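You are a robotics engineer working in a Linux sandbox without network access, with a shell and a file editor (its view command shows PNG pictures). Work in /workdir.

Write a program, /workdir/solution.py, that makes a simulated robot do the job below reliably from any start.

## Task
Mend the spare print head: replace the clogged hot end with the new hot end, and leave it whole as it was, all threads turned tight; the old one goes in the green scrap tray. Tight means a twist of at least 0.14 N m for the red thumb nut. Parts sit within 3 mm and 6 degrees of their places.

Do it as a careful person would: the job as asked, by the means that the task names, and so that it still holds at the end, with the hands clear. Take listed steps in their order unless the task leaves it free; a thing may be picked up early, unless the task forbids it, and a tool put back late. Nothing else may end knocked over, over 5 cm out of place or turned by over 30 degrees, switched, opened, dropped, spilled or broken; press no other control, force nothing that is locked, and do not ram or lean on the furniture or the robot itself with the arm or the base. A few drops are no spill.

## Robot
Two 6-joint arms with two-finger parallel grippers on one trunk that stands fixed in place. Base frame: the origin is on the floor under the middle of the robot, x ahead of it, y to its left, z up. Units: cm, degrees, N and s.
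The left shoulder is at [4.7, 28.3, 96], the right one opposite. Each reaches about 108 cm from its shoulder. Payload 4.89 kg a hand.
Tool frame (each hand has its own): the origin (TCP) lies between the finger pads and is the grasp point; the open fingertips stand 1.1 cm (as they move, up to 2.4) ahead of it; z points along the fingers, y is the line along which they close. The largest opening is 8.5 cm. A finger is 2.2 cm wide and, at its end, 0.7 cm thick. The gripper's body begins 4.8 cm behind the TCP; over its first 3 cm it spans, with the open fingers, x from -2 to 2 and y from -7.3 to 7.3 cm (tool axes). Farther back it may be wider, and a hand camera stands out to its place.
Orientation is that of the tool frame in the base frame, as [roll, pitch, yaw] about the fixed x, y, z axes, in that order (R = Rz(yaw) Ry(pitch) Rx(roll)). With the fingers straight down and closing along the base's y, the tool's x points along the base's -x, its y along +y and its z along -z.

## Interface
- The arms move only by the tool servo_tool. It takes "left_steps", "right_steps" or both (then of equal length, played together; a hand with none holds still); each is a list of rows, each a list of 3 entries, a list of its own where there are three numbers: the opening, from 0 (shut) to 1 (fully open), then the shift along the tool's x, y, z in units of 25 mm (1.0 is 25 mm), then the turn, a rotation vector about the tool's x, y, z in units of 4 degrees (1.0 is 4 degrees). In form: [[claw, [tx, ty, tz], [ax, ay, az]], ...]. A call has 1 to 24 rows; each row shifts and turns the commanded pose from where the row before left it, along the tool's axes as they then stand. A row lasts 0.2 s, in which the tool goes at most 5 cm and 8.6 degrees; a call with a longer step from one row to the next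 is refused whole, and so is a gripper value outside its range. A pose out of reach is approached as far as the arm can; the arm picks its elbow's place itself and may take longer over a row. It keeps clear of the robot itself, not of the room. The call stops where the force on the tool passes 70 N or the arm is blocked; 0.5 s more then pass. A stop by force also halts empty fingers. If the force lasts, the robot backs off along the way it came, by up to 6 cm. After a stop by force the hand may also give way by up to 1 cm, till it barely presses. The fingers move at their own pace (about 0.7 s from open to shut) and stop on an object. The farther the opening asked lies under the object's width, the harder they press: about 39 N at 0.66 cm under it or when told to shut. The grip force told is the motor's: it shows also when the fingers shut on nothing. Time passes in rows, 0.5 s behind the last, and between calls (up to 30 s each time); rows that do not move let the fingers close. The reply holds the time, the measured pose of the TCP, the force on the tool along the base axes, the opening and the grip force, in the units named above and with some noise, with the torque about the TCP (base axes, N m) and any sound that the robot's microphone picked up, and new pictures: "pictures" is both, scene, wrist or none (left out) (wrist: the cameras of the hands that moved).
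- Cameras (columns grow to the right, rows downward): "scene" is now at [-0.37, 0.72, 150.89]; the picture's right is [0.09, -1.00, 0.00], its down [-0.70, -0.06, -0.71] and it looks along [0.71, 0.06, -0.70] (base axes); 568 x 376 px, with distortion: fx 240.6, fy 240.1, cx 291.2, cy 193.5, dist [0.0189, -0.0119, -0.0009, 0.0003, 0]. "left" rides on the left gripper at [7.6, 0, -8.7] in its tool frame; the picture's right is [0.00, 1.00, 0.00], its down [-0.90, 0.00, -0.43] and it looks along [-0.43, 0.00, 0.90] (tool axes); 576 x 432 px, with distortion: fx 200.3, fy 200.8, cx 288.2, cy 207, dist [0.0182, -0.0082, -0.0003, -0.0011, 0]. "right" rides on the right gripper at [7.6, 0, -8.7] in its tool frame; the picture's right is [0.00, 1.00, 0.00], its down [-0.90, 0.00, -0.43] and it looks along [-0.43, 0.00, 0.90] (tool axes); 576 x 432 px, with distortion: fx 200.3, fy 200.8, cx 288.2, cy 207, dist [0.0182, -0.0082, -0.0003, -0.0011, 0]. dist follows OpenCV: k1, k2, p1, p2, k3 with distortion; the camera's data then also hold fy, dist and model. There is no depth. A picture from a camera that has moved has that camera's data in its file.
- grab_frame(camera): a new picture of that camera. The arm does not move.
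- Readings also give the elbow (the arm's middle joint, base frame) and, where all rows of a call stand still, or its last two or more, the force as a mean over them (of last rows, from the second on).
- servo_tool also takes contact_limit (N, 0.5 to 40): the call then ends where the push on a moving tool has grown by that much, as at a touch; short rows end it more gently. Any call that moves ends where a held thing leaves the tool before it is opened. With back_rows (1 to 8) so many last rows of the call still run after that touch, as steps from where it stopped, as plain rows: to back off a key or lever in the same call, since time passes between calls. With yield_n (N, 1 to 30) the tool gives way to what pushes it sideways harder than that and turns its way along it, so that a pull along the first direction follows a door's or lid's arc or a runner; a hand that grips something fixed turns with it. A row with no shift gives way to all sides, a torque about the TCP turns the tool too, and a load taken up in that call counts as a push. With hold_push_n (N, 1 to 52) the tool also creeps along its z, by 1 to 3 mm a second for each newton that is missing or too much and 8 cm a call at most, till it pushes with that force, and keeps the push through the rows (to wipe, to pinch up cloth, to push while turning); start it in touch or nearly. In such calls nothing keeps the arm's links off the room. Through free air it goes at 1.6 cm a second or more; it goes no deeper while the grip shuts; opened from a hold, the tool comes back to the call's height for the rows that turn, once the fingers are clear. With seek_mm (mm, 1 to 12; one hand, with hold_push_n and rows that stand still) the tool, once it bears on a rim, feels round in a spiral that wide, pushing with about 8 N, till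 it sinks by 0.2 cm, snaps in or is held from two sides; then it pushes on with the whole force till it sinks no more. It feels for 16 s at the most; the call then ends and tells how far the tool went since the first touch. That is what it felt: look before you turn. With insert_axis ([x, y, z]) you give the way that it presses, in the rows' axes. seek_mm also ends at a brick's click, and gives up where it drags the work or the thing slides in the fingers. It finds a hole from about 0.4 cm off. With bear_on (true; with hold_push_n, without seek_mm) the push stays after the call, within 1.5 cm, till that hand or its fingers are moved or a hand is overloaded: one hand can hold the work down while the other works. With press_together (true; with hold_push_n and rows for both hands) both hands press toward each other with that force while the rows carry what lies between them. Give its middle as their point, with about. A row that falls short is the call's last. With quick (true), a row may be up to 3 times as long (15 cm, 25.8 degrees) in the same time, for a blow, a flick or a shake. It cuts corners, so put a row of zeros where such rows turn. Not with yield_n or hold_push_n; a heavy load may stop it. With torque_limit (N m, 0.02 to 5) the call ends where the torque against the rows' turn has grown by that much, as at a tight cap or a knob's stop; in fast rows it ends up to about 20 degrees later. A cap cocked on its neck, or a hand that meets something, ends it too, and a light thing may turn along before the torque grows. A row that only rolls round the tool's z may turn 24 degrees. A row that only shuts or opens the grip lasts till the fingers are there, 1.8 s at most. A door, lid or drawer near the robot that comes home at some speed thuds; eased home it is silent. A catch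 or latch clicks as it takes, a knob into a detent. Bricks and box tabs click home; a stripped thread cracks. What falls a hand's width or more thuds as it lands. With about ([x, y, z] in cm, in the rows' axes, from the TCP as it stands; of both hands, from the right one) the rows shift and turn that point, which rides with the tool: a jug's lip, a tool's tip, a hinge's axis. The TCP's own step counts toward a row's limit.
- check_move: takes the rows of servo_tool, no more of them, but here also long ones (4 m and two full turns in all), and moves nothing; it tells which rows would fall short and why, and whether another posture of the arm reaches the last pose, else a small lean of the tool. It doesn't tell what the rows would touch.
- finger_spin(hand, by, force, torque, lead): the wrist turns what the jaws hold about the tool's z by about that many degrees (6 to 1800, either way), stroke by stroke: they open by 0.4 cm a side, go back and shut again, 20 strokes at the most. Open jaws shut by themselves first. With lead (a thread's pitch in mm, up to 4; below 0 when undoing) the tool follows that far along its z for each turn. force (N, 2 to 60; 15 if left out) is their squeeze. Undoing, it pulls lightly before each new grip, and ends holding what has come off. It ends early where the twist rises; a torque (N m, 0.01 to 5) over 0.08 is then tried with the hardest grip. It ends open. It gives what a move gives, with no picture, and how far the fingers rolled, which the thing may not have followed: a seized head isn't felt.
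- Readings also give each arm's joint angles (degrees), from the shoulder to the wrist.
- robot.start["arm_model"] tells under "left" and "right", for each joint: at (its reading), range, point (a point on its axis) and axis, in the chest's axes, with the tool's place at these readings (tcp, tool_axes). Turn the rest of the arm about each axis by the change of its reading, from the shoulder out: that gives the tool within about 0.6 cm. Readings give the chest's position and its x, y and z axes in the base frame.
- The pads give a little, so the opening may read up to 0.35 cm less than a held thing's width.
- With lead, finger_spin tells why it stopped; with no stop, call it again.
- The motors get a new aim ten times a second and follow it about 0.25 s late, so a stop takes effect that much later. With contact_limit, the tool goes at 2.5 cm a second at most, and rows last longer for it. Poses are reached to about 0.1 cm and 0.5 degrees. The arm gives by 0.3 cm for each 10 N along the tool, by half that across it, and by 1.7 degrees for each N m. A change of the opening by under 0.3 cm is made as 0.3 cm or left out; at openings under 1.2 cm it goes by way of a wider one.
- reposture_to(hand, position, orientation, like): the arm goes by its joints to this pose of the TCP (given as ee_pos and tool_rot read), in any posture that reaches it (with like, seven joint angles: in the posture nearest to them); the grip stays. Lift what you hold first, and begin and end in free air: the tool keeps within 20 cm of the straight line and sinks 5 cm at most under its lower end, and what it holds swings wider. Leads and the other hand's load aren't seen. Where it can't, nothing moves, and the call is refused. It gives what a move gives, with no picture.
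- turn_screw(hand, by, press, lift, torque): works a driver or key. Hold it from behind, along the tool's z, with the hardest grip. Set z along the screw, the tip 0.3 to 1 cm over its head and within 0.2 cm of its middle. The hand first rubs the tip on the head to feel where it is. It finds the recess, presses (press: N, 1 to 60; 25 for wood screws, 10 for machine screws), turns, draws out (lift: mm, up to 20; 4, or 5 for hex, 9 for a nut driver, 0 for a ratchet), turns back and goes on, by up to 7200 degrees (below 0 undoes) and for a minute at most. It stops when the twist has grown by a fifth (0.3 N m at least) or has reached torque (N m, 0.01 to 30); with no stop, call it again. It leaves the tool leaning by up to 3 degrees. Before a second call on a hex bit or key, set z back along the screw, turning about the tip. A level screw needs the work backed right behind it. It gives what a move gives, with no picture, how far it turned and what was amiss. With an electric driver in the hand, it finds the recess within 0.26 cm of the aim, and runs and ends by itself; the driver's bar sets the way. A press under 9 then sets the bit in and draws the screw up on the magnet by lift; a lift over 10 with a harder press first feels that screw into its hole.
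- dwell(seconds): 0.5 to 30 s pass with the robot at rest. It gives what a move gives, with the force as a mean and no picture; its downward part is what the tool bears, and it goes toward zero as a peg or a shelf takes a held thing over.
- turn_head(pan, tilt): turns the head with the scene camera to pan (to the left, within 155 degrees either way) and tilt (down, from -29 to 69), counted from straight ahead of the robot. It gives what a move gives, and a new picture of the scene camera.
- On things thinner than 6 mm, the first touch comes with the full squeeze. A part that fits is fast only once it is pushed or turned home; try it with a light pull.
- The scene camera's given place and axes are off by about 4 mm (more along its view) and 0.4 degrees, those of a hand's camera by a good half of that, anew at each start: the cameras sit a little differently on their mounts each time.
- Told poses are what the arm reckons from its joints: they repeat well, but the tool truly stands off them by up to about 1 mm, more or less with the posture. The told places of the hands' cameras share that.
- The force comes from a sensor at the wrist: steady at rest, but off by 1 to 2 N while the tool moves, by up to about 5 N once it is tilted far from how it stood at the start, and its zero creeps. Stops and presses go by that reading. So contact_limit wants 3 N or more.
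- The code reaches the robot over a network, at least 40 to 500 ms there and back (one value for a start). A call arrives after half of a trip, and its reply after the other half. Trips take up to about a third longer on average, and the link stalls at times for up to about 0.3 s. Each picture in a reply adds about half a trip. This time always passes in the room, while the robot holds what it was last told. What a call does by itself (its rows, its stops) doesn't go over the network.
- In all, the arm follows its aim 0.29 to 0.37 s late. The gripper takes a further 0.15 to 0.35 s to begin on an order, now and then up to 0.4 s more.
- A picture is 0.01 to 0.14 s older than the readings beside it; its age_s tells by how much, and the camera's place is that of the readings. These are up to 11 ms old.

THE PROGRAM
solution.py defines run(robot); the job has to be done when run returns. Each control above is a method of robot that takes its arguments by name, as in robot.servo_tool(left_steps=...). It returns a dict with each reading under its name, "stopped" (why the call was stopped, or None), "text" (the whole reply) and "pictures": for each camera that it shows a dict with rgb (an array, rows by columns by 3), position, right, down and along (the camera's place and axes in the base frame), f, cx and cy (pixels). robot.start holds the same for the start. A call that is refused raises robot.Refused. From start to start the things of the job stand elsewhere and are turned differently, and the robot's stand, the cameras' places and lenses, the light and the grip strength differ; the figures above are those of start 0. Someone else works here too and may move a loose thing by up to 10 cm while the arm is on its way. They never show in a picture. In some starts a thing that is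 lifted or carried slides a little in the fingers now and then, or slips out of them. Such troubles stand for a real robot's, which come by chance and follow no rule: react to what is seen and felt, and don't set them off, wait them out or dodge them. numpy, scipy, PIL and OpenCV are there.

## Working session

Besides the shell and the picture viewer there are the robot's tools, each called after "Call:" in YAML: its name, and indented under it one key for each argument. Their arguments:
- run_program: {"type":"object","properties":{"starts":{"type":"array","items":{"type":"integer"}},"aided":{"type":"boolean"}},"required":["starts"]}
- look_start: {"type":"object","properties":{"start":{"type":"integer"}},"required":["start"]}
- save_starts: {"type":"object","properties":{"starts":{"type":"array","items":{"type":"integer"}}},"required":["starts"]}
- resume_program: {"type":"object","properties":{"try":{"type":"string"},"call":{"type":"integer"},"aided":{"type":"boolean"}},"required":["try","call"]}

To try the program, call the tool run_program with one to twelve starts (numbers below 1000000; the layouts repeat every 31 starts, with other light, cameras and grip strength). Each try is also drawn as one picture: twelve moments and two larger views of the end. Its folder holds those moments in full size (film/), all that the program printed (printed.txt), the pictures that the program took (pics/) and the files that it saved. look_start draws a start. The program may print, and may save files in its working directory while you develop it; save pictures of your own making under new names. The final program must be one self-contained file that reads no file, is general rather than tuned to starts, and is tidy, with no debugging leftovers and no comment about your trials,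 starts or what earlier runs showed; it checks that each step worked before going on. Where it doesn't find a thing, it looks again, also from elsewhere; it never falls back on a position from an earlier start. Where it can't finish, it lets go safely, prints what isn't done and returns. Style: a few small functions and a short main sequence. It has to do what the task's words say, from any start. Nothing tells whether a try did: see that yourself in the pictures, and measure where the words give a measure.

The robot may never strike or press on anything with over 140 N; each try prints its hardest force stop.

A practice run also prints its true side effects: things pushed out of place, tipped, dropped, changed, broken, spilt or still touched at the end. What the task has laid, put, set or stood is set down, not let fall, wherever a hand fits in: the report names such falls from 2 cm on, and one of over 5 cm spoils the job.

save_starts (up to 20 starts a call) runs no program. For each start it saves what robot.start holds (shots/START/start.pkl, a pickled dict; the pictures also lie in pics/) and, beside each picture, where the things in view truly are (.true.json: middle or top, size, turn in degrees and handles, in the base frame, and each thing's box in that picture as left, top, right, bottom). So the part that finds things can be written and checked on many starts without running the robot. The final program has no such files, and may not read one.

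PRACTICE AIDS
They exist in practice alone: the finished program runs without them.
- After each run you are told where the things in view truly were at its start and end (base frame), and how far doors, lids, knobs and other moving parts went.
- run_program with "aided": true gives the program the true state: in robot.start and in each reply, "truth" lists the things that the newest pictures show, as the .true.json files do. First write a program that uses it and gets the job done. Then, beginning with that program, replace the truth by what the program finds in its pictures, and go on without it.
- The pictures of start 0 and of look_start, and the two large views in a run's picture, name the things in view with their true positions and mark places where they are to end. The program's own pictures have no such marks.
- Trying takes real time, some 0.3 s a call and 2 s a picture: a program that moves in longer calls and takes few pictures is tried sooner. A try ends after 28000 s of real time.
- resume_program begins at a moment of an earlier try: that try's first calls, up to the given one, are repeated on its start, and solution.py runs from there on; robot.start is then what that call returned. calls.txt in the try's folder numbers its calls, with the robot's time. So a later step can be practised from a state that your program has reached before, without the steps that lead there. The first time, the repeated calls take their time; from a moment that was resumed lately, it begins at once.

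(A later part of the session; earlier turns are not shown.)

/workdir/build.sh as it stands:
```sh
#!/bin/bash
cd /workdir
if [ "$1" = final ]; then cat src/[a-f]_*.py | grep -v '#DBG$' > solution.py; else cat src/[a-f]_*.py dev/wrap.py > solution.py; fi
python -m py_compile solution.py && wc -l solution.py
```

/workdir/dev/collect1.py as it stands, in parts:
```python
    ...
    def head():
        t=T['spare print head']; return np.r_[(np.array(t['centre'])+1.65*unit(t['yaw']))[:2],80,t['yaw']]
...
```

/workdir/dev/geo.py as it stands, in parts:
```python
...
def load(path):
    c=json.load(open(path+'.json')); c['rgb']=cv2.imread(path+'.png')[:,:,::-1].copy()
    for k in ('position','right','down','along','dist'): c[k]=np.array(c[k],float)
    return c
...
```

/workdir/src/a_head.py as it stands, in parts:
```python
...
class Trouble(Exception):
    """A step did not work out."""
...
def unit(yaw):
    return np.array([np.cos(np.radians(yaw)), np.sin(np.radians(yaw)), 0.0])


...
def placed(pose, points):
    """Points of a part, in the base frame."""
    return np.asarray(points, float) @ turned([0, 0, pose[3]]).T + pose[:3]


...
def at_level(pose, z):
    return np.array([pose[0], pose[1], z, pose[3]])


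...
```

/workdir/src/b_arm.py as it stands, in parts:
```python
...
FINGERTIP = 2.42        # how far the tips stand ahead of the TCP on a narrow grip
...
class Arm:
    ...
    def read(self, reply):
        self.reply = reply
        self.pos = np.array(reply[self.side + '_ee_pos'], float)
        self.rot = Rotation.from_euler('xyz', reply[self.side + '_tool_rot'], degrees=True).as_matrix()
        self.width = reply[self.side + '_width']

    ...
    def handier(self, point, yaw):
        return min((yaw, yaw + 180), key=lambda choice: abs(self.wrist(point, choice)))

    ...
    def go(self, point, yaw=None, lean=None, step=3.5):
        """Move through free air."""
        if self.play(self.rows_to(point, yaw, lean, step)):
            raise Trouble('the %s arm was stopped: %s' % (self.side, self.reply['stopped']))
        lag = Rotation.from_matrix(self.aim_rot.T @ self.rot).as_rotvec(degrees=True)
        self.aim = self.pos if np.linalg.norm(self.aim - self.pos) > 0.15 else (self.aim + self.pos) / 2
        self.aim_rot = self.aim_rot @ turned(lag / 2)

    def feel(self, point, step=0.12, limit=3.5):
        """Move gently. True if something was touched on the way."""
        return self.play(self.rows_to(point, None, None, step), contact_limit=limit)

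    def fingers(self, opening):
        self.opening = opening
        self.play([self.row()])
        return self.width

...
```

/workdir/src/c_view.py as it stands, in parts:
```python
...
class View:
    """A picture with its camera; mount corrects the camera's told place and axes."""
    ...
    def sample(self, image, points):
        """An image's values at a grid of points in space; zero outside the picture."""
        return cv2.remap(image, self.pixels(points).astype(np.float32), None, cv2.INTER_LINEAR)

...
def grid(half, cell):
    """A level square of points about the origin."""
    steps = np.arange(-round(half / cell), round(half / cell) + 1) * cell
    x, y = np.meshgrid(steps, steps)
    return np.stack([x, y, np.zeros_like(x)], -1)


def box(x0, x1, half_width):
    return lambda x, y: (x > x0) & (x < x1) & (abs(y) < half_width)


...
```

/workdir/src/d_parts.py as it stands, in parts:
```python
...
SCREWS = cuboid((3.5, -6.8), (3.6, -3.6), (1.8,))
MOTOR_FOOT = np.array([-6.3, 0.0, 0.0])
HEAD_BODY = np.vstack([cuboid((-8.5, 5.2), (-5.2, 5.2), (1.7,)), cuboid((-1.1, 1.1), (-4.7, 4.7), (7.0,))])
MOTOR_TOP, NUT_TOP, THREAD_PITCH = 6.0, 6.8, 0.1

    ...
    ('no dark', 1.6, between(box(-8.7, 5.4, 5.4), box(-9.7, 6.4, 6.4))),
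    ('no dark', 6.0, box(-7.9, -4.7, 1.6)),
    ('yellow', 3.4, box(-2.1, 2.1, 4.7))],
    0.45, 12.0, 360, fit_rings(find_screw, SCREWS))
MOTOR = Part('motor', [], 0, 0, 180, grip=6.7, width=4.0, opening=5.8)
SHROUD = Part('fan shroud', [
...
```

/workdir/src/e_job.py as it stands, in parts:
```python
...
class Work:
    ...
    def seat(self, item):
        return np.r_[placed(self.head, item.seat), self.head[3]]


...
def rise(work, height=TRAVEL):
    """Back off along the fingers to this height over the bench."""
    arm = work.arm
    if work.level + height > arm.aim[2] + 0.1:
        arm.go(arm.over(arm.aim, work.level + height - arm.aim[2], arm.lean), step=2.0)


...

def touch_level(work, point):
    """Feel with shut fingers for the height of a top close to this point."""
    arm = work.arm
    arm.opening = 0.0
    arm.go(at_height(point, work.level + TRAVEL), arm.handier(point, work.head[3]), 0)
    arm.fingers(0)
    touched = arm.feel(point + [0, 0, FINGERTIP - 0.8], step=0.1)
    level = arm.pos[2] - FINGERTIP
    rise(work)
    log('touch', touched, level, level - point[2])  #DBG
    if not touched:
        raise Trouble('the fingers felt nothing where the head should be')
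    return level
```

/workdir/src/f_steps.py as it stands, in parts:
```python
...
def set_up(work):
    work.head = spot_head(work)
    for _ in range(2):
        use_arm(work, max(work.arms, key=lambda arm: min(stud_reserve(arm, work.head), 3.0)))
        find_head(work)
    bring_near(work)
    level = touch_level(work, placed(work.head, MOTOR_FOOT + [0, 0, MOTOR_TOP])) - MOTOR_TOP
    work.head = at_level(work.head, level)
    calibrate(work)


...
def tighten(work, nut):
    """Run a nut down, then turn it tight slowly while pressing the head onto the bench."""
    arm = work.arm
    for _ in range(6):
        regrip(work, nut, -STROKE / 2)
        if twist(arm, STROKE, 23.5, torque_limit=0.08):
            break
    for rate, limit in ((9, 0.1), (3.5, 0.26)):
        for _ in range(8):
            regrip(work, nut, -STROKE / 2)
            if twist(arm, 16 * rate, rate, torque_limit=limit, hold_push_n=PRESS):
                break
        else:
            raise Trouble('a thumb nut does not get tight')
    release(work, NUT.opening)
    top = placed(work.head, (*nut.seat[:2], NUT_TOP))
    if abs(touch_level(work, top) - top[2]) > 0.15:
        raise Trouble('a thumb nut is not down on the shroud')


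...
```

Call:
run_program:
  starts: [0]
  aided: true

```text
start 0: the program crashed; ended at 0 s after 0 calls; force stops 0; side effects: none; picture: runs/019_start0/film.png
truly, at the start (base frame, cm): spare print head middle [74.9, -3.9, 83.0], turned -62.0 degrees; new hot end middle [87.7, -9.8, 81.1], turned 175.0 degrees; fan shroud middle [75.7, -5.4, 83.6], turned -62.0 degrees; red thumb nut middle [72.5, -7.1, 85.7], turned -62.0 degrees; red thumb nut middle [78.8, -3.7, 85.7], turned -62.0 degrees; clogged hot end middle [75.9, -5.9, 83.0], turned -62.0 degrees; green scrap tray top [61.5, 11.3, 80.4], turned -45.0 degrees; cross screwdriver middle [62.9, 46.0, 92.5], turned 39.0 degrees; green scrap tray middle [61.5, 11.3, 81.1], turned -45.0 degrees; red spare gear middle [70.7, 26.2, 80.7], turned -5.0 degrees; blue spare gear middle [77.1, 24.7, 80.7], turned -25.0 degrees; yellow spare gear middle [77.8, 18.4, 80.7], turned -45.0 degrees; yellow filament offcut middle [77.9, 29.9, 80.1], turned -37.0 degrees; dryer heat dial middle [88.8, 21.7, 84.2], turned to 0.0 degrees (shut 0.0, open 240.0); wiping cloth middle [45.5, 62.2, 91.3], its own corners [[28.5, 62.5, 91.3], [44.6, 45.6, 91.4], [61.7, 61.8, 91.3], [45.6, 78.6, 91.3]], 100% lying open; printed case lid middle [85.9, 12.4, 80.8], turned -41.0 degrees
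truly, at the end (base frame, cm): spare print head middle [74.9, -3.9, 83.0], turned -62.0 degrees; new hot end middle [87.7, -9.8, 81.1], turned 175.0 degrees; fan shroud middle [75.7, -5.4, 83.6], turned -62.0 degrees; red thumb nut middle [72.5, -7.1, 85.7], turned -62.0 degrees; red thumb nut middle [78.8, -3.7, 85.7], turned -62.0 degrees; clogged hot end middle [75.9, -5.9, 83.0], turned -62.0 degrees; green scrap tray top [61.5, 11.3, 80.4], turned -45.0 degrees; cross screwdriver middle [62.9, 46.0, 92.5], turned 39.0 degrees; green scrap tray middle [61.5, 11.3, 81.1], turned -45.0 degrees; red spare gear middle [70.7, 26.2, 80.7], turned -5.0 degrees; blue spare gear middle [77.1, 24.7, 80.7], turned -25.0 degrees; yellow spare gear middle [77.8, 18.4, 80.7], turned -45.0 degrees; yellow filament offcut middle [77.9, 29.9, 80.1], turned -37.0 degrees; dryer heat dial middle [88.8, 21.7, 84.2], turned to 0.0 degrees (shut 0.0, open 240.0); wiping cloth middle [45.5, 62.2, 91.3], its own corners [[28.5, 62.5, 91.3], [44.6, 45.6, 91.4], [61.7, 61.8, 91.3], [45.6, 78.6, 91.3]], 100% lying open; printed case lid middle [85.9, 12.4, 80.8], turned -41.0 degrees
truly, parts that move: dryer heat dial turns from 0 (shut) to 240 (open) degrees: 0 at the start, 0 to 0 on the way, 0 at the end
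Traceback (most recent call last):
  File "solution.py", line 983, in run
    p = Proxy(robot); t0 = time.process_time()
  File "solution.py", line 955, in __init__
    s.truth(robot.start)
    ~~~~~~~^^^^^^^^^^^^^
  File "solution.py", line 960, in truth
    v = (tuple(t['centre']), t['yaw'], t.get('tilt'))
                             ~^^^^^^^
KeyError: 'yaw'
```

```bash
cd /workdir; sed -i "s/t\['yaw'\], t.get('tilt'))/t.get('yaw'), t.get('tilt'))/" dev/wrap.py; ./build.sh
cat > dev/dry.py <<'EOF'
# crude dry run: checks for python errors up to the first pictures
import pickle,runpy,sys
g=runpy.run_path('solution.py')
class R:
    Refused=Exception
    start=pickle.load(open('shots/0/start.pkl','rb'))
    n=0
    def servo_tool(s,**k):
        s.n+=1
        if s.n>30: raise KeyError('enough')
        return dict(s.start,stopped=None)
    def grab_frame(s,camera): return s.start
import os; os.chdir('/tmp'); g['run'](R())
EOF
python dev/dry.py; head -20 /tmp/log.txt | cut -c1-200
```

```text
990 solution.py
set up: the print head was not found
tempt
    return step(work, *args)
  File "solution.py", line 724, in set_up
    find_head(work)
    ~~~~~~~~~^^^^^^
  File "solution.py", line 543, in find_head
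    work.head = find(work, HEAD, work.head)
                ~~~~^^^^^^^^^^^^^^^^^^^^^^^
  File "solution.py", line 539, in find
    return search(work, part, work.head if last is None else last) if pose is None else pose
           ~~~~~~^^^^^^^^^^^^^^^^^^^^^^^^^^^^^^^^^^^^^^^^^^^^^^^^^
  File "solution.py", line 526, in search
    for view in wide_views(arm, work.head[:3] + offset):
                ~~~~~~~~~~^^^^^^^^^^^^^^^^^^^^^^^^^^^^^
  File "solution.py", line 496, in wide_views
    yield look(arm, point, arm.yaw_at(point, wrist), WIDE)
          ~~~~^^^^^^^^^^^^^^^^^^^^^^^^^^^^^^^^^^^^^^^^^^^^
  File "solution.py", line 490, in look
    arm.go(arm.over(point, height, lean), yaw, lean)
    ~~~~~~^^^^^^^^^^^^^^^^^^^^^^^^^^^^^^^^^^^^^^^^^^
  File "solution.py", line 165, in go
    if self.play(self.rows_to(point, yaw, lean, step)):
       ~~~~~~~~~^^^^^^^^^^^^^^^^^^^^^^^^^^^^^^^^^^^^^^
  File "solution.py", line 129, in play
    self.read(self.robot.servo_tool(**{self.side + '_steps': batch}, **options))
              ~~~~~~~~~~~~~~~~~~~~~^^^^^^^^^^^^^^^^^^^^^^^^^^^^^^^^^^^^^^^^^^^^
  File "solution.py", line 968, in call
    r = getattr(s.r, name)(**kw); s.n += 1
  File "/workdir/dev/dry.py", line 10, in servo_tool
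    if s.n>30: raise KeyError('enough')
               ^^^^^^^^^^^^^^^^^^^^^^^^
KeyError: 'enough'

calls 56 time 0.0 cpu 12
STEP set_up ()
cand print head [(np.float32(0.65), array([ 73. ,  -4.5,  80. , 130. ]))]
#1 t0.0 l n1  [54.32, 24.05, 110.91] [179.9, 0.0, -180.0] j6 5.4 w 8.5 F [-0.2, -0.1, -0.4] Mz -0.01  
#2 t0.0 l n5  [54.32, 24.05, 110.91] [179.9, 0.0, -180.0] j6 5.4 w 8.5 F [-0.2, -0.1, -0.4] Mz -0.01  
#3 t0.0 r n14  [63.48, -32.97, 111.48] [-180.0, 0.0, 180.0] j6 -4.4 w 8.5 F [0.1, 0.0, -0.2] Mz 0.0  
#4 pic right
cand print head [(np.float32(0.7), array([ 73.9,  -6.6,  80. , 285. ]))]
inspect print head None {'score': np.float32(0.97017777)}
#5 t0.0 r n15  [63.48, -32.97, 111.48] [-180.0, 0.0, 180.0] j6 -4.4 w 8.5 F [0.1, 0.0, -0.2] Mz 0.0  
#6 pic right
cand print head [(np.float32(0.7), array([ 73.9,  -6.6,  80. , 285. ]))]
inspect print head None {'score': np.float32(0.97017777)}
#7 t0.0 r n15  [63.48, -32.97, 111.48] [-180.0, 0.0, 180.0] j6 -4.4 w 8.5 F [0.1, 0.0, -0.2] Mz 0.0  
#8 pic right
cand print head [(np.float32(0.7), array([ 73.9,  -6.6,  80. , 285. ]))]
inspect print head None {'score': np.float32(0.97017777)}
#9 t0.0 r n14  [63.48, -32.97, 111.48] [-180.0, 0.0, 180.0] j6 -4.4 w 8.5 F [0.1, 0.0, -0.2] Mz 0.0  
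#10 pic right
cand print head [(np.float32(0.69), array([ 74.33,  -6.5 ,  80.  , 290.  ]))]
#11 t0.0 r n15  [63.48, -32.97, 111.48] [-180.0, 0.0, 180.0] j6 -4.4 w 8.5 F [0.1, 0.0, -0.2] Mz 0.0  
```

Call:
run_program:
  starts: [0]
  aided: true

```text
start 0: the program ran to its end; ended at 100 s after 56 calls; force stops 0; side effects: none; picture: runs/020_start0/film.png
truly, at the start (base frame, cm): spare print head middle [74.9, -3.9, 83.0], turned -62.0 degrees; new hot end middle [87.7, -9.8, 81.1], turned 175.0 degrees; fan shroud middle [75.7, -5.4, 83.6], turned -62.0 degrees; red thumb nut middle [72.5, -7.1, 85.7], turned -62.0 degrees; red thumb nut middle [78.8, -3.7, 85.7], turned -62.0 degrees; clogged hot end middle [75.9, -5.9, 83.0], turned -62.0 degrees; green scrap tray top [61.5, 11.3, 80.4], turned -45.0 degrees; cross screwdriver middle [62.9, 46.0, 92.5], turned 39.0 degrees; green scrap tray middle [61.5, 11.3, 81.1], turned -45.0 degrees; red spare gear middle [70.7, 26.2, 80.7], turned -5.0 degrees; blue spare gear middle [77.1, 24.7, 80.7], turned -25.0 degrees; yellow spare gear middle [77.8, 18.4, 80.7], turned -45.0 degrees; yellow filament offcut middle [77.9, 29.9, 80.1], turned -37.0 degrees; dryer heat dial middle [88.8, 21.7, 84.2], turned to 0.0 degrees (shut 0.0, open 240.0); wiping cloth middle [45.5, 62.2, 91.3], its own corners [[28.5, 62.5, 91.3], [44.6, 45.6, 91.4], [61.7, 61.8, 91.3], [45.6, 78.6, 91.3]], 100% lying open; printed case lid middle [85.9, 12.4, 80.8], turned -41.0 degrees
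truly, at the end (base frame, cm): spare print head middle [74.9, -3.9, 83.0], turned -62.0 degrees; new hot end middle [87.7, -9.8, 81.1], turned 175.0 degrees; fan shroud middle [75.7, -5.4, 83.6], turned -62.0 degrees; red thumb nut middle [72.5, -7.1, 85.7], turned -62.0 degrees; red thumb nut middle [78.8, -3.7, 85.7], turned -62.0 degrees; clogged hot end middle [75.9, -5.9, 83.0], turned -62.0 degrees; green scrap tray top [61.5, 11.3, 80.4], turned -45.0 degrees; cross screwdriver middle [62.9, 46.0, 92.5], turned 39.0 degrees; wiping cloth middle [45.5, 62.2, 91.3], its own corners [[28.5, 62.5, 91.3], [44.6, 45.6, 91.4], [61.7, 61.8, 91.3], [45.6, 78.6, 91.3]], 100% lying open
truly, parts that move: dryer heat dial turns from 0 (shut) to 240 (open) degrees: 0 at the start, 0 to 0 on the way, 0 at the end; dryer start button slides from 0 (shut) to 2 (open) mm: -0 at the start, -0 to -0 on the way, -0 at the end
set up: the fingers felt nothing where the head should be
set up: the fingers felt nothing where the head should be
set up: the fingers felt nothing where the head should be
set up: the fingers felt nothing where the head should be
Not done: ['set_up', 'fetch', 'take_off', 'take_off', 'take_off', 'scrap', 'put_on', 'put_on', 'screw_on', 'screw_on']
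calls 56 time 100.0 cpu 12
```

```bash
cd /workdir; head -36 runs/020_start0/log.txt | cut -c1-220
```

```text
   TRUTH spare print head ((74.9, -3.9, 83.0), -62.0, 0)
   TRUTH new hot end ((87.7, -9.8, 81.1), 175.0, 0)
   TRUTH green scrap tray ((61.5, 11.3, 81.1), -45.0, 0)
   TRUTH nuts [((72.5, -7.1, 85.7), -62.0, 0), ((78.8, -3.7, 85.7), -62.0, 0)]
STEP set_up ()
cand print head [(np.float32(0.65), array([ 73. ,  -4.5,  80. , 130. ]))]
#1 t1.7 l n1  [54.31, 24.05, 110.9] [179.9, -0.1, -180.0] j6 5.4 w 8.5 F [0.0, -0.4, -0.3] Mz 0.0  
#2 t3.5 l n5  [41.98, 35.96, 113.98] [-179.9, -0.1, -167.9] j6 -0.1 w 8.5 F [0.7, -0.3, -0.7] Mz -0.01  
#3 t7.2 r n14  [74.94, -6.78, 91.49] [179.9, 0.0, 130.0] j6 67.1 w 8.5 F [0.0, 0.1, 0.2] Mz 0.01  
#4 pic right
cand print head [(np.float32(0.58), array([ 75.4,  -4.5,  80. , 300. ]))]
inspect print head None {'score': np.float32(0.9888762)}
#5 t10.7 r n10  [73.85, -1.89, 91.47] [-180.0, -0.1, -59.8] j6 -99.4 w 8.5 F [0.2, -0.5, -0.1] Mz 0.01  
#6 pic right
cand print head [(np.float32(0.77), array([ 76. ,  -5.7,  80. , 300. ]))]
inspect print head [ 75.88  -5.7   80.   297.76] {'score': np.float32(0.9821216)}
#7 t12.4 r n1  [74.47, -2.99, 91.49] [-179.9, 0.1, -62.1] j6 -98.1 w 8.5 F [-0.2, 0.0, 0.2] Mz 0.0  
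#8 pic right
cand print head [(np.float32(0.79), array([ 75.88,  -5.7 ,  80.  , 300.  ]))]
inspect print head [ 75.9   -5.71  80.   297.77] {'score': np.float32(0.9854318)}
#9 t14.1 r n1  [74.47, -3.11, 91.49] [-179.9, 0.0, -62.1] j6 -98.1 w 8.5 F [-0.3, 0.3, -0.3] Mz 0.0  
#10 pic right
cand print head [(np.float32(0.79), array([ 75.9 ,  -5.71,  80.  , 300.  ]))]
inspect print head [ 75.88  -5.7   80.   297.8 ] {'score': np.float32(0.9909533)}
#11 t17.4 r n9  [73.01, -0.14, 90.6] [-179.8, 0.2, 117.6] j6 84.7 w 0.0 F [0.4, -0.3, 0.1] Mz 0.01  
#12 t18.4 r n1  [73.01, -0.12, 90.62] [-179.8, 0.1, 117.7] j6 84.6 w 0.0 F [0.5, -0.2, 0.1] Mz 0.0  
#13 t24.0 r n24 {'contact_limit': 3.5} [72.94, -0.14, 88.17] [-179.8, 0.1, 117.7] j6 84.6 w 0.0 F [0.3, 0.3, 0.4] Mz 0.01  
#14 t25.9 r n6 {'contact_limit': 3.5} [72.96, -0.14, 87.61] [-179.8, 0.1, 117.7] j6 84.6 w 0.0 F [0.0, 0.1, 0.1] Mz 0.01  
#15 t27.1 r n2  [72.97, -0.14, 90.6] [-179.8, 0.1, 117.7] j6 84.6 w 0.0 F [0.1, -0.1, -0.7] Mz 0.0  
touch False 85.19 -0.81
TROUBLE the fingers felt nothing where the head should be
STEP set_up ()
cand print head [(np.float32(0.65), array([ 73. ,  -4.5,  80. , 130. ]))]
#16 t29.5 r n4  [74.94, -6.8, 91.51] [180.0, 0.0, 130.1] j6 67.0 w 8.5 F [0.2, 0.1, -0.3] Mz 0.0  
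#17 pic right
cand print head [(np.float32(0.58), array([ 75.4,  -4.5,  80. , 300. ]))]
```

```bash
cd /workdir; cat > dev/lib.py <<'EOF'
import glob,pickle,json,sys
exec(''.join(open(f).read() for f in sorted(glob.glob('/workdir/src/[a-f]_*.py'))))
np.set_printoptions(precision=2,suppress=True,linewidth=200)
VERB=False
def log(*a):
    if VERB: print(*a)
def tpose(t,d): return np.r_[(np.array(t['centre'])+d*unit(t['yaw']))[:2],80,t['yaw']]
def loadpic(f):
    j=json.load(open(f[:-4]+'.json')); j=dict(j); j['rgb']=cv2.imread(f)[...,::-1].copy(); return j
EOF
cat > /tmp/t.py <<'EOF'
exec(open('dev/lib.py').read())
cals=pickle.load(open('/tmp/cals.pkl','rb'))
L=pickle.load(open('runs/018_start2/log.pkl','rb')); c=cals[2]
V=[View(e['pic'],c[:6],e['width']) for e in L if e['tag']=='head']; H=c[6:]
for z in np.arange(3.8,6.1,0.1):
    g=placed(H,grid(1.5,0.04)+[-6.3,0,z]); P=[v.sample(v.maps['grey'],g) for v in V]
    P=[(p-p.mean())/p.std() for p in P]
    print(round(z,1),np.round([np.mean(P[i]*P[j]) for i in range(4) for j in range(i)],2))
    
g=placed(H,grid(3.5,0.025)+[-6.0,0,4.9]); cv2.imwrite('/tmp/m.png',np.hstack([v.sample(v.rgb,g)[...,::-1] for v in V]))
EOF
python /tmp/t.py; cat runs/020_start0/pics/004_right.json | head -c 900
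```

```text
3.8 [ 0.13  0.63 -0.07 -0.27  0.26 -0.  ]
3.9 [ 0.18  0.63 -0.03 -0.27  0.23 -0.02]
4.0 [ 0.24  0.64  0.03 -0.26  0.17 -0.02]
4.1 [ 0.31  0.64  0.1  -0.24  0.09 -0.  ]
4.2 [ 0.4   0.65  0.19 -0.21  0.    0.02]
4.3 [ 0.49  0.67  0.28 -0.17 -0.08  0.07]
4.4 [ 0.59  0.69  0.37 -0.12 -0.13  0.13]
4.5 [ 0.68  0.7   0.46 -0.06 -0.16  0.19]
4.6 [ 0.78  0.7   0.55  0.01 -0.12  0.26]
4.7 [ 0.87  0.71  0.63  0.07 -0.02  0.32]
4.8 [0.93 0.72 0.7  0.13 0.1  0.4 ]
4.9 [0.96 0.74 0.76 0.18 0.21 0.48]
5.0 [0.95 0.75 0.79 0.21 0.29 0.55]
5.1 [0.91 0.74 0.78 0.22 0.28 0.59]
5.2 [0.84 0.71 0.74 0.22 0.19 0.58]
5.3 [0.75 0.68 0.66 0.18 0.05 0.53]
5.4 [ 0.65  0.67  0.57  0.13 -0.1   0.43]
5.5 [ 0.55  0.68  0.46  0.05 -0.22  0.34]
5.6 [ 0.45  0.68  0.36 -0.02 -0.28  0.26]
5.7 [ 0.36  0.67  0.27 -0.1  -0.27  0.17]
5.8 [ 0.28  0.65  0.2  -0.17 -0.21  0.1 ]
5.9 [ 0.21  0.63  0.15 -0.23 -0.12  0.03]
6.0 [ 0.16  0.61  0.11 -0.28 -0.03 -0.01]cat: runs/020_start0/pics/004_right.json: No such file or directory
```

View /tmp/m.png

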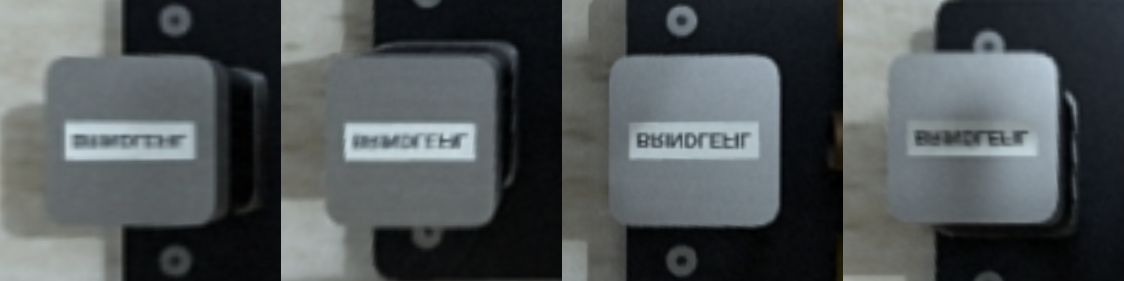

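```bash
cd /workdir; python - <<'EOF'
p='src/d_parts.py'; s=open(p).read()
s=s.replace("[-6.3, 0.0, 0.0]","[-6.2, 0.0, 0.0]").replace("MOTOR_TOP, NUT_TOP, THREAD_PITCH = 6.0, 6.8, 0.1","NUT_TOP, THREAD_PITCH = 6.8, 0.1")
s=s.replace("('no dark', 6.0, box(-7.9, -4.7, 1.6))","('no dark', 5.0, box(-7.9, -4.5, 1.7))").replace("grip=6.7, width=4.0, opening=5.8","grip=5.7, width=4.2, opening=6.0")
open(p,'w').write(s)
p='src/f_steps.py'; s=open(p).read()
s=s.replace("""    level = touch_level(work, placed(work.head, MOTOR_FOOT + [0, 0, MOTOR_TOP])) - MOTOR_TOP
    work.head = at_level(work.head, level)
""","""    work.head[2] += nut_height(work, work.nuts[0])
""")
s=s.replace("""    top = placed(work.head, (*nut.seat[:2], NUT_TOP))
    if abs(touch_level(work, top) - top[2]) > 0.15:
""","""    if abs(nut_height(work, nut)) > 0.15:
""")
open(p,'w').write(s)
p='src/e_job.py'; s=open(p).read()
i=s.index('def touch_level')
s=s[:i]+'''def nut_height(work, nut):
    """Feel with shut fingers how much higher a nut stands than a tight one should."""
    arm = work.arm
    tcp = placed(work.head, (*nut.seat[:2], NUT_TOP + FINGERTIP))
    arm.opening = 0.0
    arm.go(tcp + [0, 0, 1.6], arm.handier(tcp, work.head[3]), 0)
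    arm.fingers(0)
    if not arm.feel(tcp - [0, 0, 0.7], step=0.1):
        raise Trouble('the fingers felt no thumb nut on its stud')
    height = arm.pos[2] - tcp[2]
    log('nut_height', height)  #DBG
    rise(work)
    return height
'''
open(p,'w').write(s)
EOF
./build.sh
```

```text
988 solution.py
```

Call:
run_program:
  starts: [0]
  aided: true

```text
start 0: the program ran to its end; ended at 598 s after 306 calls; force stops 0; side effects: none; picture: runs/021_start0/film.png
truly, at the start (base frame, cm): spare print head middle [74.9, -3.9, 83.0], turned -62.0 degrees; new hot end middle [87.7, -9.8, 81.1], turned 175.0 degrees; fan shroud middle [75.7, -5.4, 83.6], turned -62.0 degrees; red thumb nut middle [72.5, -7.1, 85.7], turned -62.0 degrees; red thumb nut middle [78.8, -3.7, 85.7], turned -62.0 degrees; clogged hot end middle [75.9, -5.9, 83.0], turned -62.0 degrees; green scrap tray top [61.5, 11.3, 80.4], turned -45.0 degrees; cross screwdriver middle [62.9, 46.0, 92.5], turned 39.0 degrees; green scrap tray middle [61.5, 11.3, 81.1], turned -45.0 degrees; red spare gear middle [70.7, 26.2, 80.7], turned -5.0 degrees; blue spare gear middle [77.1, 24.7, 80.7], turned -25.0 degrees; yellow spare gear middle [77.8, 18.4, 80.7], turned -45.0 degrees; yellow filament offcut middle [77.9, 29.9, 80.1], turned -37.0 degrees; dryer heat dial middle [88.8, 21.7, 84.2], turned to 0.0 degrees (shut 0.0, open 240.0); wiping cloth middle [45.5, 62.2, 91.3], its own corners [[28.5, 62.5, 91.3], [44.6, 45.6, 91.4], [61.7, 61.8, 91.3], [45.6, 78.6, 91.3]], 100% lying open; printed case lid middle [85.9, 12.4, 80.8], turned -41.0 degrees
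truly, at the end (base frame, cm): spare print head middle [74.5, -4.4, 83.0], turned -64.0 degrees; new hot end middle [75.5, -6.5, 83.0], turned -64.0 degrees; fan shroud middle [75.2, -6.0, 83.6], turned -64.0 degrees; red thumb nut middle [62.8, -2.2, 81.1], turned 108.0 degrees; red thumb nut middle [80.4, -16.1, 81.1], turned 75.0 degrees; clogged hot end middle [61.8, 10.8, 81.5], turned -45.0 degrees; green scrap tray top [61.5, 11.3, 80.4], turned -45.0 degrees; cross screwdriver middle [62.9, 46.0, 92.5], turned 39.0 degrees; wiping cloth middle [45.5, 62.2, 91.3], its own corners [[28.5, 62.5, 91.3], [44.6, 45.6, 91.4], [61.7, 61.8, 91.3], [45.6, 78.6, 91.3]], 100% lying open
truly, parts that move: dryer heat dial turns from 0 (shut) to 240 (open) degrees: 0 at the start, 0 to 0 on the way, 0 at the end; dryer start button slides from 0 (shut) to 2 (open) mm: -0 at the start, -0 to -0 on the way, -0 at the end
screw on: the thumb nut is not seen between the fingers
screw on: the thumb nut is not seen between the fingers
screw on: the thumb nut is not seen between the fingers
screw on: the thumb nut is not seen between the fingers
Not done: ['screw_on', 'screw_on']
calls 306 time 597.6 cpu 18
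```

```bash
cd /workdir; grep -v '^cand' runs/021_start0/log.txt | cut -c1-190 | sed -n '12,175p'
```

```text
#6 pic right
inspect print head [ 75.86  -5.73  80.   297.71] {'score': np.float32(0.9916382)}
#7 t12.2 r n1  [74.46, -3.02, 91.46] [-179.9, -0.1, -62.2] j6 -98.0 w 8.5 F [-0.2, 0.1, -0.1] Mz 0.0  
#8 pic right
inspect print head [ 75.87  -5.74  80.   297.8 ] {'score': np.float32(0.9902501)}
#9 t13.8 r n1  [74.42, -3.06, 91.47] [-179.9, -0.1, -62.2] j6 -98.0 w 8.5 F [-0.4, 0.2, -0.2] Mz 0.01  
#10 pic right
inspect print head [ 75.89  -5.72  80.   297.81] {'score': np.float32(0.9929591)}
#11 t17.3 r n10  [79.07, -4.08, 90.83] [-180.0, -0.2, 117.8] j6 80.2 w 0.0 F [0.3, 0.3, 0.1] Mz 0.01  
#12 t18.3 r n1  [79.05, -4.09, 90.84] [179.9, -0.2, 117.9] j6 80.1 w 0.0 F [0.1, 0.3, 0.0] Mz 0.01  
#13 t23.1 r n24 {'contact_limit': 3.5} [79.06, -4.07, 89.22] [179.9, -0.2, 117.9] j6 80.1 w 0.0 F [0.2, 0.1, 0.7] Mz 0.01 stopped in row 20 (right hand): the force on the tool changed by as 
nut_height 0.0
#14 t24.1 r n1  [79.06, -4.09, 90.53] [-179.9, 0.3, 117.9] j6 80.3 w 0.0 F [0.2, 0.2, -0.1] Mz -0.01  
#15 t26.8 r n10  [73.84, -1.73, 91.46] [-179.8, -0.1, -62.1] j6 -96.9 w 8.47 F [-0.1, 0.4, -0.4] Mz 0.01  
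#16 pic right
#17 t29.0 r n6  [78.5, -3.18, 91.55] [179.9, -0.2, -152.4] j6 -8.9 w 8.47 F [-0.2, 0.0, 0.1] Mz 0.0  
#18 pic right
#19 t31.2 r n6  [77.01, -7.88, 91.52] [179.9, -0.1, 118.0] j6 77.8 w 8.47 F [0.1, 0.2, -0.1] Mz -0.01  
#20 pic right
#21 t33.4 r n6  [72.43, -6.55, 91.51] [-179.9, 0.0, 30.1] j6 167.7 w 8.47 F [0.4, 0.2, -0.3] Mz 0.0  
#22 pic right
calibrate 12 [ 0.07  0.38  0.05  0.   -0.02 -0.04 -0.25  0.31  0.01] [0.08 0.15 0.23]
STEP fetch new hot end
#23 t36.4 r n9  [76.57, -8.32, 105.94] [-179.7, -0.1, 108.0] j6 87.6 w 8.47 F [0.1, 0.7, -1.0] Mz -0.01  
#24 pic right
#25 t39.9 r n9  [90.49, -10.67, 91.58] [179.1, 2.8, 170.0] j6 21.8 w 8.47 F [0.1, 0.1, -0.2] Mz 0.01  
#26 pic right
inspect new hot end [ 88.28  -9.67  80.   180.  ] {'score': np.float32(0.7314928)}
STEP take_off thumb nut
#27 t44.0 r n12  [74.24, -2.77, 91.53] [-179.7, 0.0, -62.2] j6 -97.7 w 8.47 F [0.3, 0.3, 0.0] Mz -0.01  
#28 pic right
inspect print head [ 75.65  -5.36  80.   297.78] {'score': np.float32(0.96671873)}
#29 t46.8 r n6  [74.74, -2.5, 105.98] [-179.8, 0.1, -72.0] j6 -87.9 w 8.47 F [-0.2, 0.0, -0.1] Mz -0.02  
#30 pic right
#31 t49.0 r n6  [78.52, -4.4, 105.94] [-179.9, -0.2, -162.1] j6 0.1 w 8.47 F [-0.2, 0.2, 0.2] Mz 0.01  
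#32 pic right
#33 t51.2 r n6  [76.58, -8.23, 105.97] [179.8, -0.1, 108.0] j6 87.7 w 8.47 F [0.2, 0.2, -0.3] Mz 0.0  
#34 pic right
place thumb nut [ 80.75 -15.56  80.  ] 5.033
#35 t54.8 r n13  [74.2, -2.72, 91.54] [179.8, -0.1, -62.1] j6 -97.7 w 8.47 F [0.0, 0.0, 0.1] Mz 0.0  
#36 pic right
inspect print head [ 75.65  -5.39  80.   297.78] {'score': np.float32(0.9906704)}
#37 t59.2 r n14  [78.87, -3.71, 90.62] [-179.8, 0.2, 36.4] j6 161.9 w 3.04 F [-0.4, 0.0, 0.3] Mz 0.01  
#38 t61.3 r n7 {'contact_limit': 3.5} [78.88, -3.72, 88.48] [-179.8, 0.2, 36.4] j6 161.9 w 3.04 F [0.3, 0.2, -0.1] Mz 0.01  
#39 t62.7 r n1  [78.84, -3.7, 88.48] [179.9, -0.3, 36.5] j6 161.9 w 2.2 F [-0.4, 1.0, 0.1] Mz 0.07  
#40 t65.8 r n12 {'hold_push_n': 15.0} [78.8, -3.64, 88.43] [179.8, 0.0, 108.1] j6 90.3 w 2.13 F [-4.1, 0.5, 16.4] Mz -0.01  
   TRUTH clogged hot end ((75.9, -5.9, 83.0), -62.0, 0) -> ((76.0, -5.9, 83.0), -62.0, 0)
   TRUTH nuts [((72.5, -7.1, 85.7), -62.0, 0), ((78.9, -3.7, 85.7), 1.0, 0)]
#41 t67.7 r n1  [78.79, -3.64, 88.43] [179.8, -0.1, 108.1] j6 90.2 w 3.04 F [-0.1, -0.5, 0.0] Mz 0.02  
#42 t69.4 r n5  [78.86, -3.78, 88.24] [179.8, 0.3, 36.4] j6 162.0 w 3.04 F [0.5, 0.2, -0.8] Mz 0.0  
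#43 pic right
follow [-0.04 -0.03  0.   -0.  ]
#44 t71.0 r n2 {'contact_limit': 3.5} [78.85, -3.76, 88.5] [-179.8, -0.1, 36.5] j6 161.8 w 3.04 F [0.1, 0.2, -0.4] Mz -0.01  
#45 t72.4 r n1  [78.84, -3.74, 88.5] [-179.8, 0.0, 36.5] j6 161.8 w 2.13 F [0.3, 0.8, -0.2] Mz -0.03  
   TRUTH spare print head ((74.9, -3.9, 83.0), -62.0, 0) -> ((74.9, -4.0, 83.0), -62.0, 0)
#46 t76.8 r n14 {'torque_limit': 0.1} [78.86, -3.79, 88.61] [179.9, 0.0, 0.6] j6 -162.2 w 2.13 F [-0.7, 0.3, -2.7] Mz 0.02  
   TRUTH spare print head ((74.9, -4.0, 83.0), -62.0, 0) -> ((74.9, -4.0, 83.0), -63.0, 0)
   TRUTH fan shroud ((75.7, -5.4, 83.6), -62.0, 0) -> ((75.7, -5.5, 83.6), -63.0, 0)
   TRUTH clogged hot end ((76.0, -5.9, 83.0), -62.0, 0) -> ((75.9, -6.0, 83.0), -63.0, 0)
   TRUTH nuts [((72.5, -7.1, 85.7), -63.0, 0), ((78.9, -3.8, 85.8), -35.0, 0)]
#47 t79.1 r n1  [78.87, -3.79, 88.66] [-179.6, 0.1, 0.6] j6 -162.4 w 3.04 F [0.0, 0.4, -0.1] Mz 0.0  
   TRUTH spare print head ((74.9, -4.0, 83.0), -63.0, 0) -> ((75.0, -4.0, 83.0), -62.0, 0)
   TRUTH fan shroud ((75.7, -5.5, 83.6), -63.0, 0) -> ((75.7, -5.4, 83.6), -62.0, 0)
   TRUTH clogged hot end ((75.9, -6.0, 83.0), -63.0, 0) -> ((76.0, -6.0, 83.0), -62.0, 0)
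   TRUTH nuts [((72.5, -7.1, 85.7), -62.0, 0), ((78.9, -3.8, 85.8), -35.0, 0)]
#48 t82.8 r n15  [78.84, -3.76, 89.2] [-179.9, -0.1, 36.4] j6 161.9 w 3.04 F [0.1, -0.2, -0.1] Mz 0.01  
#49 pic right
follow [ 0.07 -0.01  0.   -0.35]
#50 t84.6 r n4 {'contact_limit': 3.5} [78.91, -3.75, 88.54] [-179.9, 0.0, 36.5] j6 161.8 w 3.04 F [0.2, 0.4, -0.2] Mz 0.02  
#51 t86.0 r n1  [78.92, -3.77, 88.55] [-180.0, 0.0, 36.5] j6 161.8 w 2.13 F [0.5, -0.7, 0.2] Mz 0.02  
   TRUTH spare print head ((75.0, -4.0, 83.0), -62.0, 0) -> ((75.0, -4.0, 83.0), -63.0, 0)
   TRUTH fan shroud ((75.7, -5.4, 83.6), -62.0, 0) -> ((75.7, -5.5, 83.6), -63.0, 0)
   TRUTH clogged hot end ((76.0, -6.0, 83.0), -62.0, 0) -> ((76.0, -6.0, 83.0), -63.0, 0)
   TRUTH nuts [((72.5, -7.1, 85.7), -63.0, 0), ((78.9, -3.8, 85.8), -35.0, 0)]
#52 t90.3 r n14 {'torque_limit': 0.1} [78.95, -3.77, 88.63] [-180.0, 0.0, 0.5] j6 -162.2 w 2.13 F [0.3, 0.4, 0.2] Mz -0.01  
   TRUTH fan shroud ((75.7, -5.5, 83.6), -63.0, 0) -> ((75.7, -5.4, 83.6), -63.0, 0)
   TRUTH nuts [((72.5, -7.1, 85.7), -63.0, 0), ((78.9, -3.8, 85.9), -71.0, 0)]
#53 t91.7 r n1  [78.95, -3.77, 88.63] [-180.0, 0.0, 0.5] j6 -162.2 w 3.04 F [0.3, 0.0, 0.0] Mz 0.01  
#54 t95.6 r n15  [78.91, -3.77, 89.17] [180.0, -0.1, 36.1] j6 162.2 w 3.04 F [0.3, 0.3, 0.1] Mz -0.01  
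#55 pic right
follow [ 0.01 -0.01  0.   -0.09]
#56 t97.4 r n4 {'contact_limit': 3.5} [78.9, -3.79, 88.55] [180.0, -0.1, 36.2] j6 162.1 w 3.04 F [-0.1, -0.2, 0.6] Mz 0.0  
#57 t98.7 r n1  [78.9, -3.79, 88.56] [180.0, -0.1, 36.2] j6 162.1 w 2.13 F [0.0, 0.1, 0.9] Mz 0.01  
   TRUTH fan shroud ((75.7, -5.4, 83.6), -63.0, 0) -> ((75.7, -5.5, 83.6), -63.0, 0)
#58 t102.7 r n14 {'torque_limit': 0.1} [78.89, -3.78, 88.64] [-180.0, -0.1, 0.2] j6 -161.8 w 2.13 F [0.0, -0.2, 0.2] Mz -0.03  
   TRUTH fan shroud ((75.7, -5.5, 83.6), -63.0, 0) -> ((75.7, -5.4, 83.6), -63.0, 0)
   TRUTH nuts [((72.5, -7.1, 85.7), -63.0, 0), ((78.9, -3.8, 85.9), -107.0, 0)]
#59 t104.1 r n1  [78.88, -3.77, 88.64] [-180.0, -0.1, 0.2] j6 -161.8 w 3.04 F [0.0, -0.1, 0.0] Mz 0.0  
#60 t107.8 r n15  [78.92, -3.74, 89.21] [-179.7, 0.0, 35.9] j6 162.3 w 3.04 F [0.0, 0.1, -0.5] Mz -0.02  
#61 pic right
follow [-0.03  0.    0.    0.06]
#62 t109.7 r n4 {'contact_limit': 3.5} [78.89, -3.85, 88.56] [-179.7, 0.0, 36.0] j6 162.1 w 3.04 F [0.2, -0.5, 0.3] Mz 0.01  
#63 t111.0 r n1  [78.89, -3.82, 88.58] [-179.7, 0.0, 36.0] j6 162.2 w 2.13 F [-0.2, 0.8, 0.4] Mz 0.0  
   TRUTH fan shroud ((75.7, -5.4, 83.6), -63.0, 0) -> ((75.7, -5.5, 83.6), -63.0, 0)
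#64 t115.0 r n14 {'torque_limit': 0.1} [78.84, -3.86, 88.62] [-179.8, 0.0, 0.1] j6 -161.9 w 2.13 F [0.1, -0.7, -2.0] Mz -0.03  
   TRUTH spare print head ((75.0, -4.0, 83.0), -63.0, 0) -> ((74.9, -4.0, 83.0), -63.0, 0)
   TRUTH nuts [((72.5, -7.1, 85.7), -63.0, 0), ((78.9, -3.9, 86.0), -144.0, 0)]
#65 t116.4 r n1  [78.85, -3.84, 88.65] [-179.8, 0.0, 0.1] j6 -161.9 w 3.04 F [-0.1, -0.2, 0.2] Mz -0.01  
#66 t120.1 r n15  [78.86, -3.8, 89.18] [179.7, -0.1, 36.4] j6 162.0 w 3.04 F [-0.1, -0.3, -0.2] Mz 0.0  
#67 pic right
follow [-0.   -0.05  0.   -0.44]
#68 t121.9 r n4 {'contact_limit': 3.5} [78.88, -3.89, 88.49] [-179.6, 0.0, 36.5] j6 161.6 w 3.04 F [0.3, -0.1, 0.4] Mz 0.02  
#69 t123.5 r n1  [78.86, -3.89, 88.61] [-179.7, 0.0, 36.5] j6 161.7 w 2.13 F [0.2, 0.3, 0.2] Mz 0.02  
#70 t127.8 r n14 {'torque_limit': 0.1} [78.82, -3.85, 88.68] [-179.9, 0.0, 0.2] j6 -161.9 w 2.13 F [-0.1, -0.8, 0.1] Mz -0.03  
   TRUTH clogged hot end ((76.0, -6.0, 83.0), -63.0, 0) -> ((75.9, -6.0, 83.0), -63.0, 0)
   TRUTH nuts [((72.5, -7.1, 85.7), -63.0, 0), ((78.9, -3.9, 86.1), -180.0, 0)]
#71 t129.2 r n1  [78.81, -3.84, 88.68] [-179.9, 0.0, 0.2] j6 -161.9 w 3.04 F [0.0, -0.4, -0.2] Mz -0.01  
#72 t132.9 r n15  [78.89, -3.83, 89.2] [-179.9, 0.0, 35.9] j6 162.3 w 3.04 F [0.0, -0.4, 0.2] Mz 0.0  
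#73 pic right
follow [-0.04  0.01  0.    0.05]
#74 t134.7 r n4 {'contact_limit': 3.5} [78.78, -3.84, 88.54] [-179.9, 0.1, 36.0] j6 162.2 w 3.04 F [0.0, -0.1, 0.0] Mz 0.01  
#75 t136.1 r n1  [78.81, -3.85, 88.56] [180.0, 0.0, 36.0] j6 162.3 w 2.13 F [1.4, -0.7, 0.6] Mz 0.0  
   TRUTH nuts [((72.5, -7.1, 85.7), -63.0, 0), ((78.9, -3.8, 86.1), -180.0, 0)]
#76 t140.1 r n14 {'torque_limit': 0.1} [78.8, -3.79, 88.65] [-179.9, 0.1, 0.1] j6 -161.9 w 2.13 F [-2.1, -0.9, -0.3] Mz -0.01  
   TRUTH spare print head ((74.9, -4.0, 83.0), -63.0, 0) -> ((74.9, -4.0, 83.0), -62.0, 0)
   TRUTH fan shroud ((75.7, -5.5, 83.6), -63.0, 0) -> ((75.7, -5.5, 83.6), -62.0, 0)
   TRUTH clogged hot end ((75.9, -6.0, 83.0), -63.0, 0) -> ((76.0, -6.0, 83.0), -62.0, 0)
   TRUTH nuts [((72.5, -7.2, 85.7), -62.0, 0), ((78.9, -3.8, 86.1), 144.0, 0)]
#77 t141.7 r n1  [78.8, -3.79, 88.65] [-179.9, 0.1, 0.1] j6 -161.8 w 3.04 F [-0.1, -0.1, 0.0] Mz 0.0  
#78 t145.4 r n15  [78.81, -3.84, 89.19] [180.0, 0.0, 36.3] j6 162.0 w 3.04 F [0.3, 0.3, -0.1] Mz 0.0  
#79 pic right
follow [ 0.02 -0.03  0.    0.53]
#80 t147.2 r n4 {'contact_limit': 3.5} [78.78, -3.85, 88.6] [-179.9, 0.1, 36.4] j6 161.9 w 3.04 F [0.4, -0.2, 0.7] Mz 0.03  
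#81 t148.6 r n1  [78.79, -3.86, 88.51] [180.0, 0.1, 36.4] j6 161.9 w 2.13 F [1.0, -0.5, 0.5] Mz 0.03  
   TRUTH clogged hot end ((76.0, -6.0, 83.0), -62.0, 0) -> ((75.9, -6.0, 83.0), -62.0, 0)
#82 t152.8 r n14 {'torque_limit': 0.1} [78.76, -3.83, 88.7] [-179.9, 0.3, 0.7] j6 -162.5 w 2.13 F [-3.0, 0.0, -0.3] Mz 0.01  
   TRUTH spare print head ((74.9, -4.0, 83.0), -62.0, 0) -> ((74.8, -4.1, 83.0), -62.0, 0)
   TRUTH fan shroud ((75.7, -5.5, 83.6), -62.0, 0) -> ((75.6, -5.5, 83.6), -62.0, 0)
   TRUTH nuts [((72.4, -7.2, 85.7), -62.0, 0), ((78.8, -3.8, 86.3), 108.0, 0)]
#83 t155.6 r n10 {'contact_limit': 3.0} [78.81, -3.81, 89.65] [-179.9, -0.1, 0.4] j6 -162.1 w 2.13 F [0.3, -0.3, 0.0] Mz -0.01  
   TRUTH spare print head ((74.8, -4.1, 83.0), -62.0, 0) -> ((74.9, -4.1, 83.0), -62.0, 0)
   TRUTH nuts [((72.5, -7.2, 85.7), -62.0, 0), ((78.9, -3.8, 87.3), 108.0, 0)]
#84 t156.6 r n1  [78.8, -3.82, 90.68] [-179.9, 0.0, 0.4] j6 -162.1 w 2.13 F [-0.1, -0.4, -0.3] Mz -0.02  
   TRUTH nuts [((72.5, -7.2, 85.7), -62.0, 0), ((78.9, -3.8, 88.3), 108.0, 0)]
#85 t158.3 r n5  [80.78, -15.55, 90.67] [179.8, -0.2, -2.3] j6 -167.9 w 2.13 F [0.1, -0.3, -0.1] Mz 0.01  
   TRUTH nuts [((72.5, -7.2, 85.7), -62.0, 0), ((80.9, -15.6, 88.3), 105.0, 0)]
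#86 t162.1 r n15 {'contact_limit': 3.5} [80.75, -15.54, 84.09] [-179.8, 0.2, -2.3] j6 -168.0 w 2.13 F [0.1, -0.4, 0.3] Mz 0.01  
   TRUTH nuts [((72.5, -7.2, 85.7), -62.0, 0), ((80.8, -15.6, 81.7), 105.0, 0)]
#87 t164.6 r n14 {'contact_limit': 3.5} [80.74, -15.55, 83.51] [-179.8, 0.2, -2.3] j6 -168.0 w 2.13 F [0.2, -0.1, 1.3] Mz 0.01 stopped in row 9 (right hand): the force on the tool changed by
   TRUTH nuts [((72.5, -7.2, 85.7), -62.0, 0), ((80.8, -15.6, 81.1), 105.0, 0)]
set_down True 0.21
#88 t165.9 r n1  [80.73, -15.55, 83.51] [-179.8, 0.3, -2.3] j6 -168.0 w 3.53 F [0.1, 0.1, 0.6] Mz 0.01  
#89 t167.5 r n4  [80.76, -15.53, 90.57] [-179.8, 0.2, -2.3] j6 -168.0 w 3.53 F [0.0, 0.0, -0.4] Mz -0.02  
STEP take_off thumb nut
#90 t169.8 r n8  [74.23, -2.84, 91.38] [180.0, -0.4, -62.3] j6 -97.5 w 8.5 F [0.2, -0.3, 0.4] Mz 0.0  
#91 pic right
inspect print head [ 75.63  -5.51  80.   297.81] {'score': np.float32(0.99044025)}
#92 t172.7 r n6  [74.68, -2.68, 105.92] [-180.0, -0.3, -72.3] j6 -87.6 w 8.5 F [0.1, -0.1, -0.8] Mz -0.01  
#93 pic right
#94 t174.9 r n6  [78.46, -4.67, 106.04] [179.6, 0.2, -162.3] j6 0.0 w 8.5 F [-0.5, 0.4, -0.1] Mz 0.01  
#95 pic right
#96 t177.1 r n6  [76.55, -8.35, 106.01] [-179.9, -0.2, 107.9] j6 87.7 w 8.5 F [-0.1, 0.1, 0.3] Mz 0.01  
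#97 pic right
place thumb nut [62.73 -2.21 80.  ] 3.954
#98 t180.7 r n13  [74.21, -2.86, 91.49] [-179.9, -0.3, -62.4] j6 -97.5 w 8.5 F [0.3, 0.0, -0.2] Mz 0.01  
#99 pic right
inspect print head [ 75.64  -5.53  80.   297.8 ] {'score': np.float32(0.9838494)}
#100 t185.1 r n14  [72.46, -7.26, 90.6] [179.9, -0.1, 35.6] j6 161.7 w 3.01 F [0.4, 0.4, 0.2] Mz 0.0  
#101 t187.3 r n7 {'contact_limit': 3.5} [72.5, -7.24, 88.51] [179.8, 0.0, 35.7] j6 161.7 w 3.01 F [0.0, -0.2, 0.6] Mz 0.01  
#102 t188.9 r n1  [72.5, -7.22, 88.51] [-179.9, 0.5, 35.8] j6 161.6 w 2.2 F [-1.0, 0.8, 0.5] Mz 0.11  
   TRUTH fan shroud ((75.6, -5.5, 83.6), -62.0, 0) -> ((75.7, -5.5, 83.6), -62.0, 0)
   TRUTH clogged hot end ((75.9, -6.0, 83.0), -62.0, 0) -> ((75.9, -6.1, 83.0), -62.0, 0)
#103 t192.0 r n12 {'hold_push_n': 15.0} [72.46, -7.18, 88.44] [180.0, -0.3, 107.5] j6 89.8 w 2.13 F [-3.8, 1.2, 15.5] Mz -0.02  
   TRUTH nuts [((72.5, -7.2, 85.7), 1.0, 0), ((80.8, -15.6, 81.1), 105.0, 0)]
```

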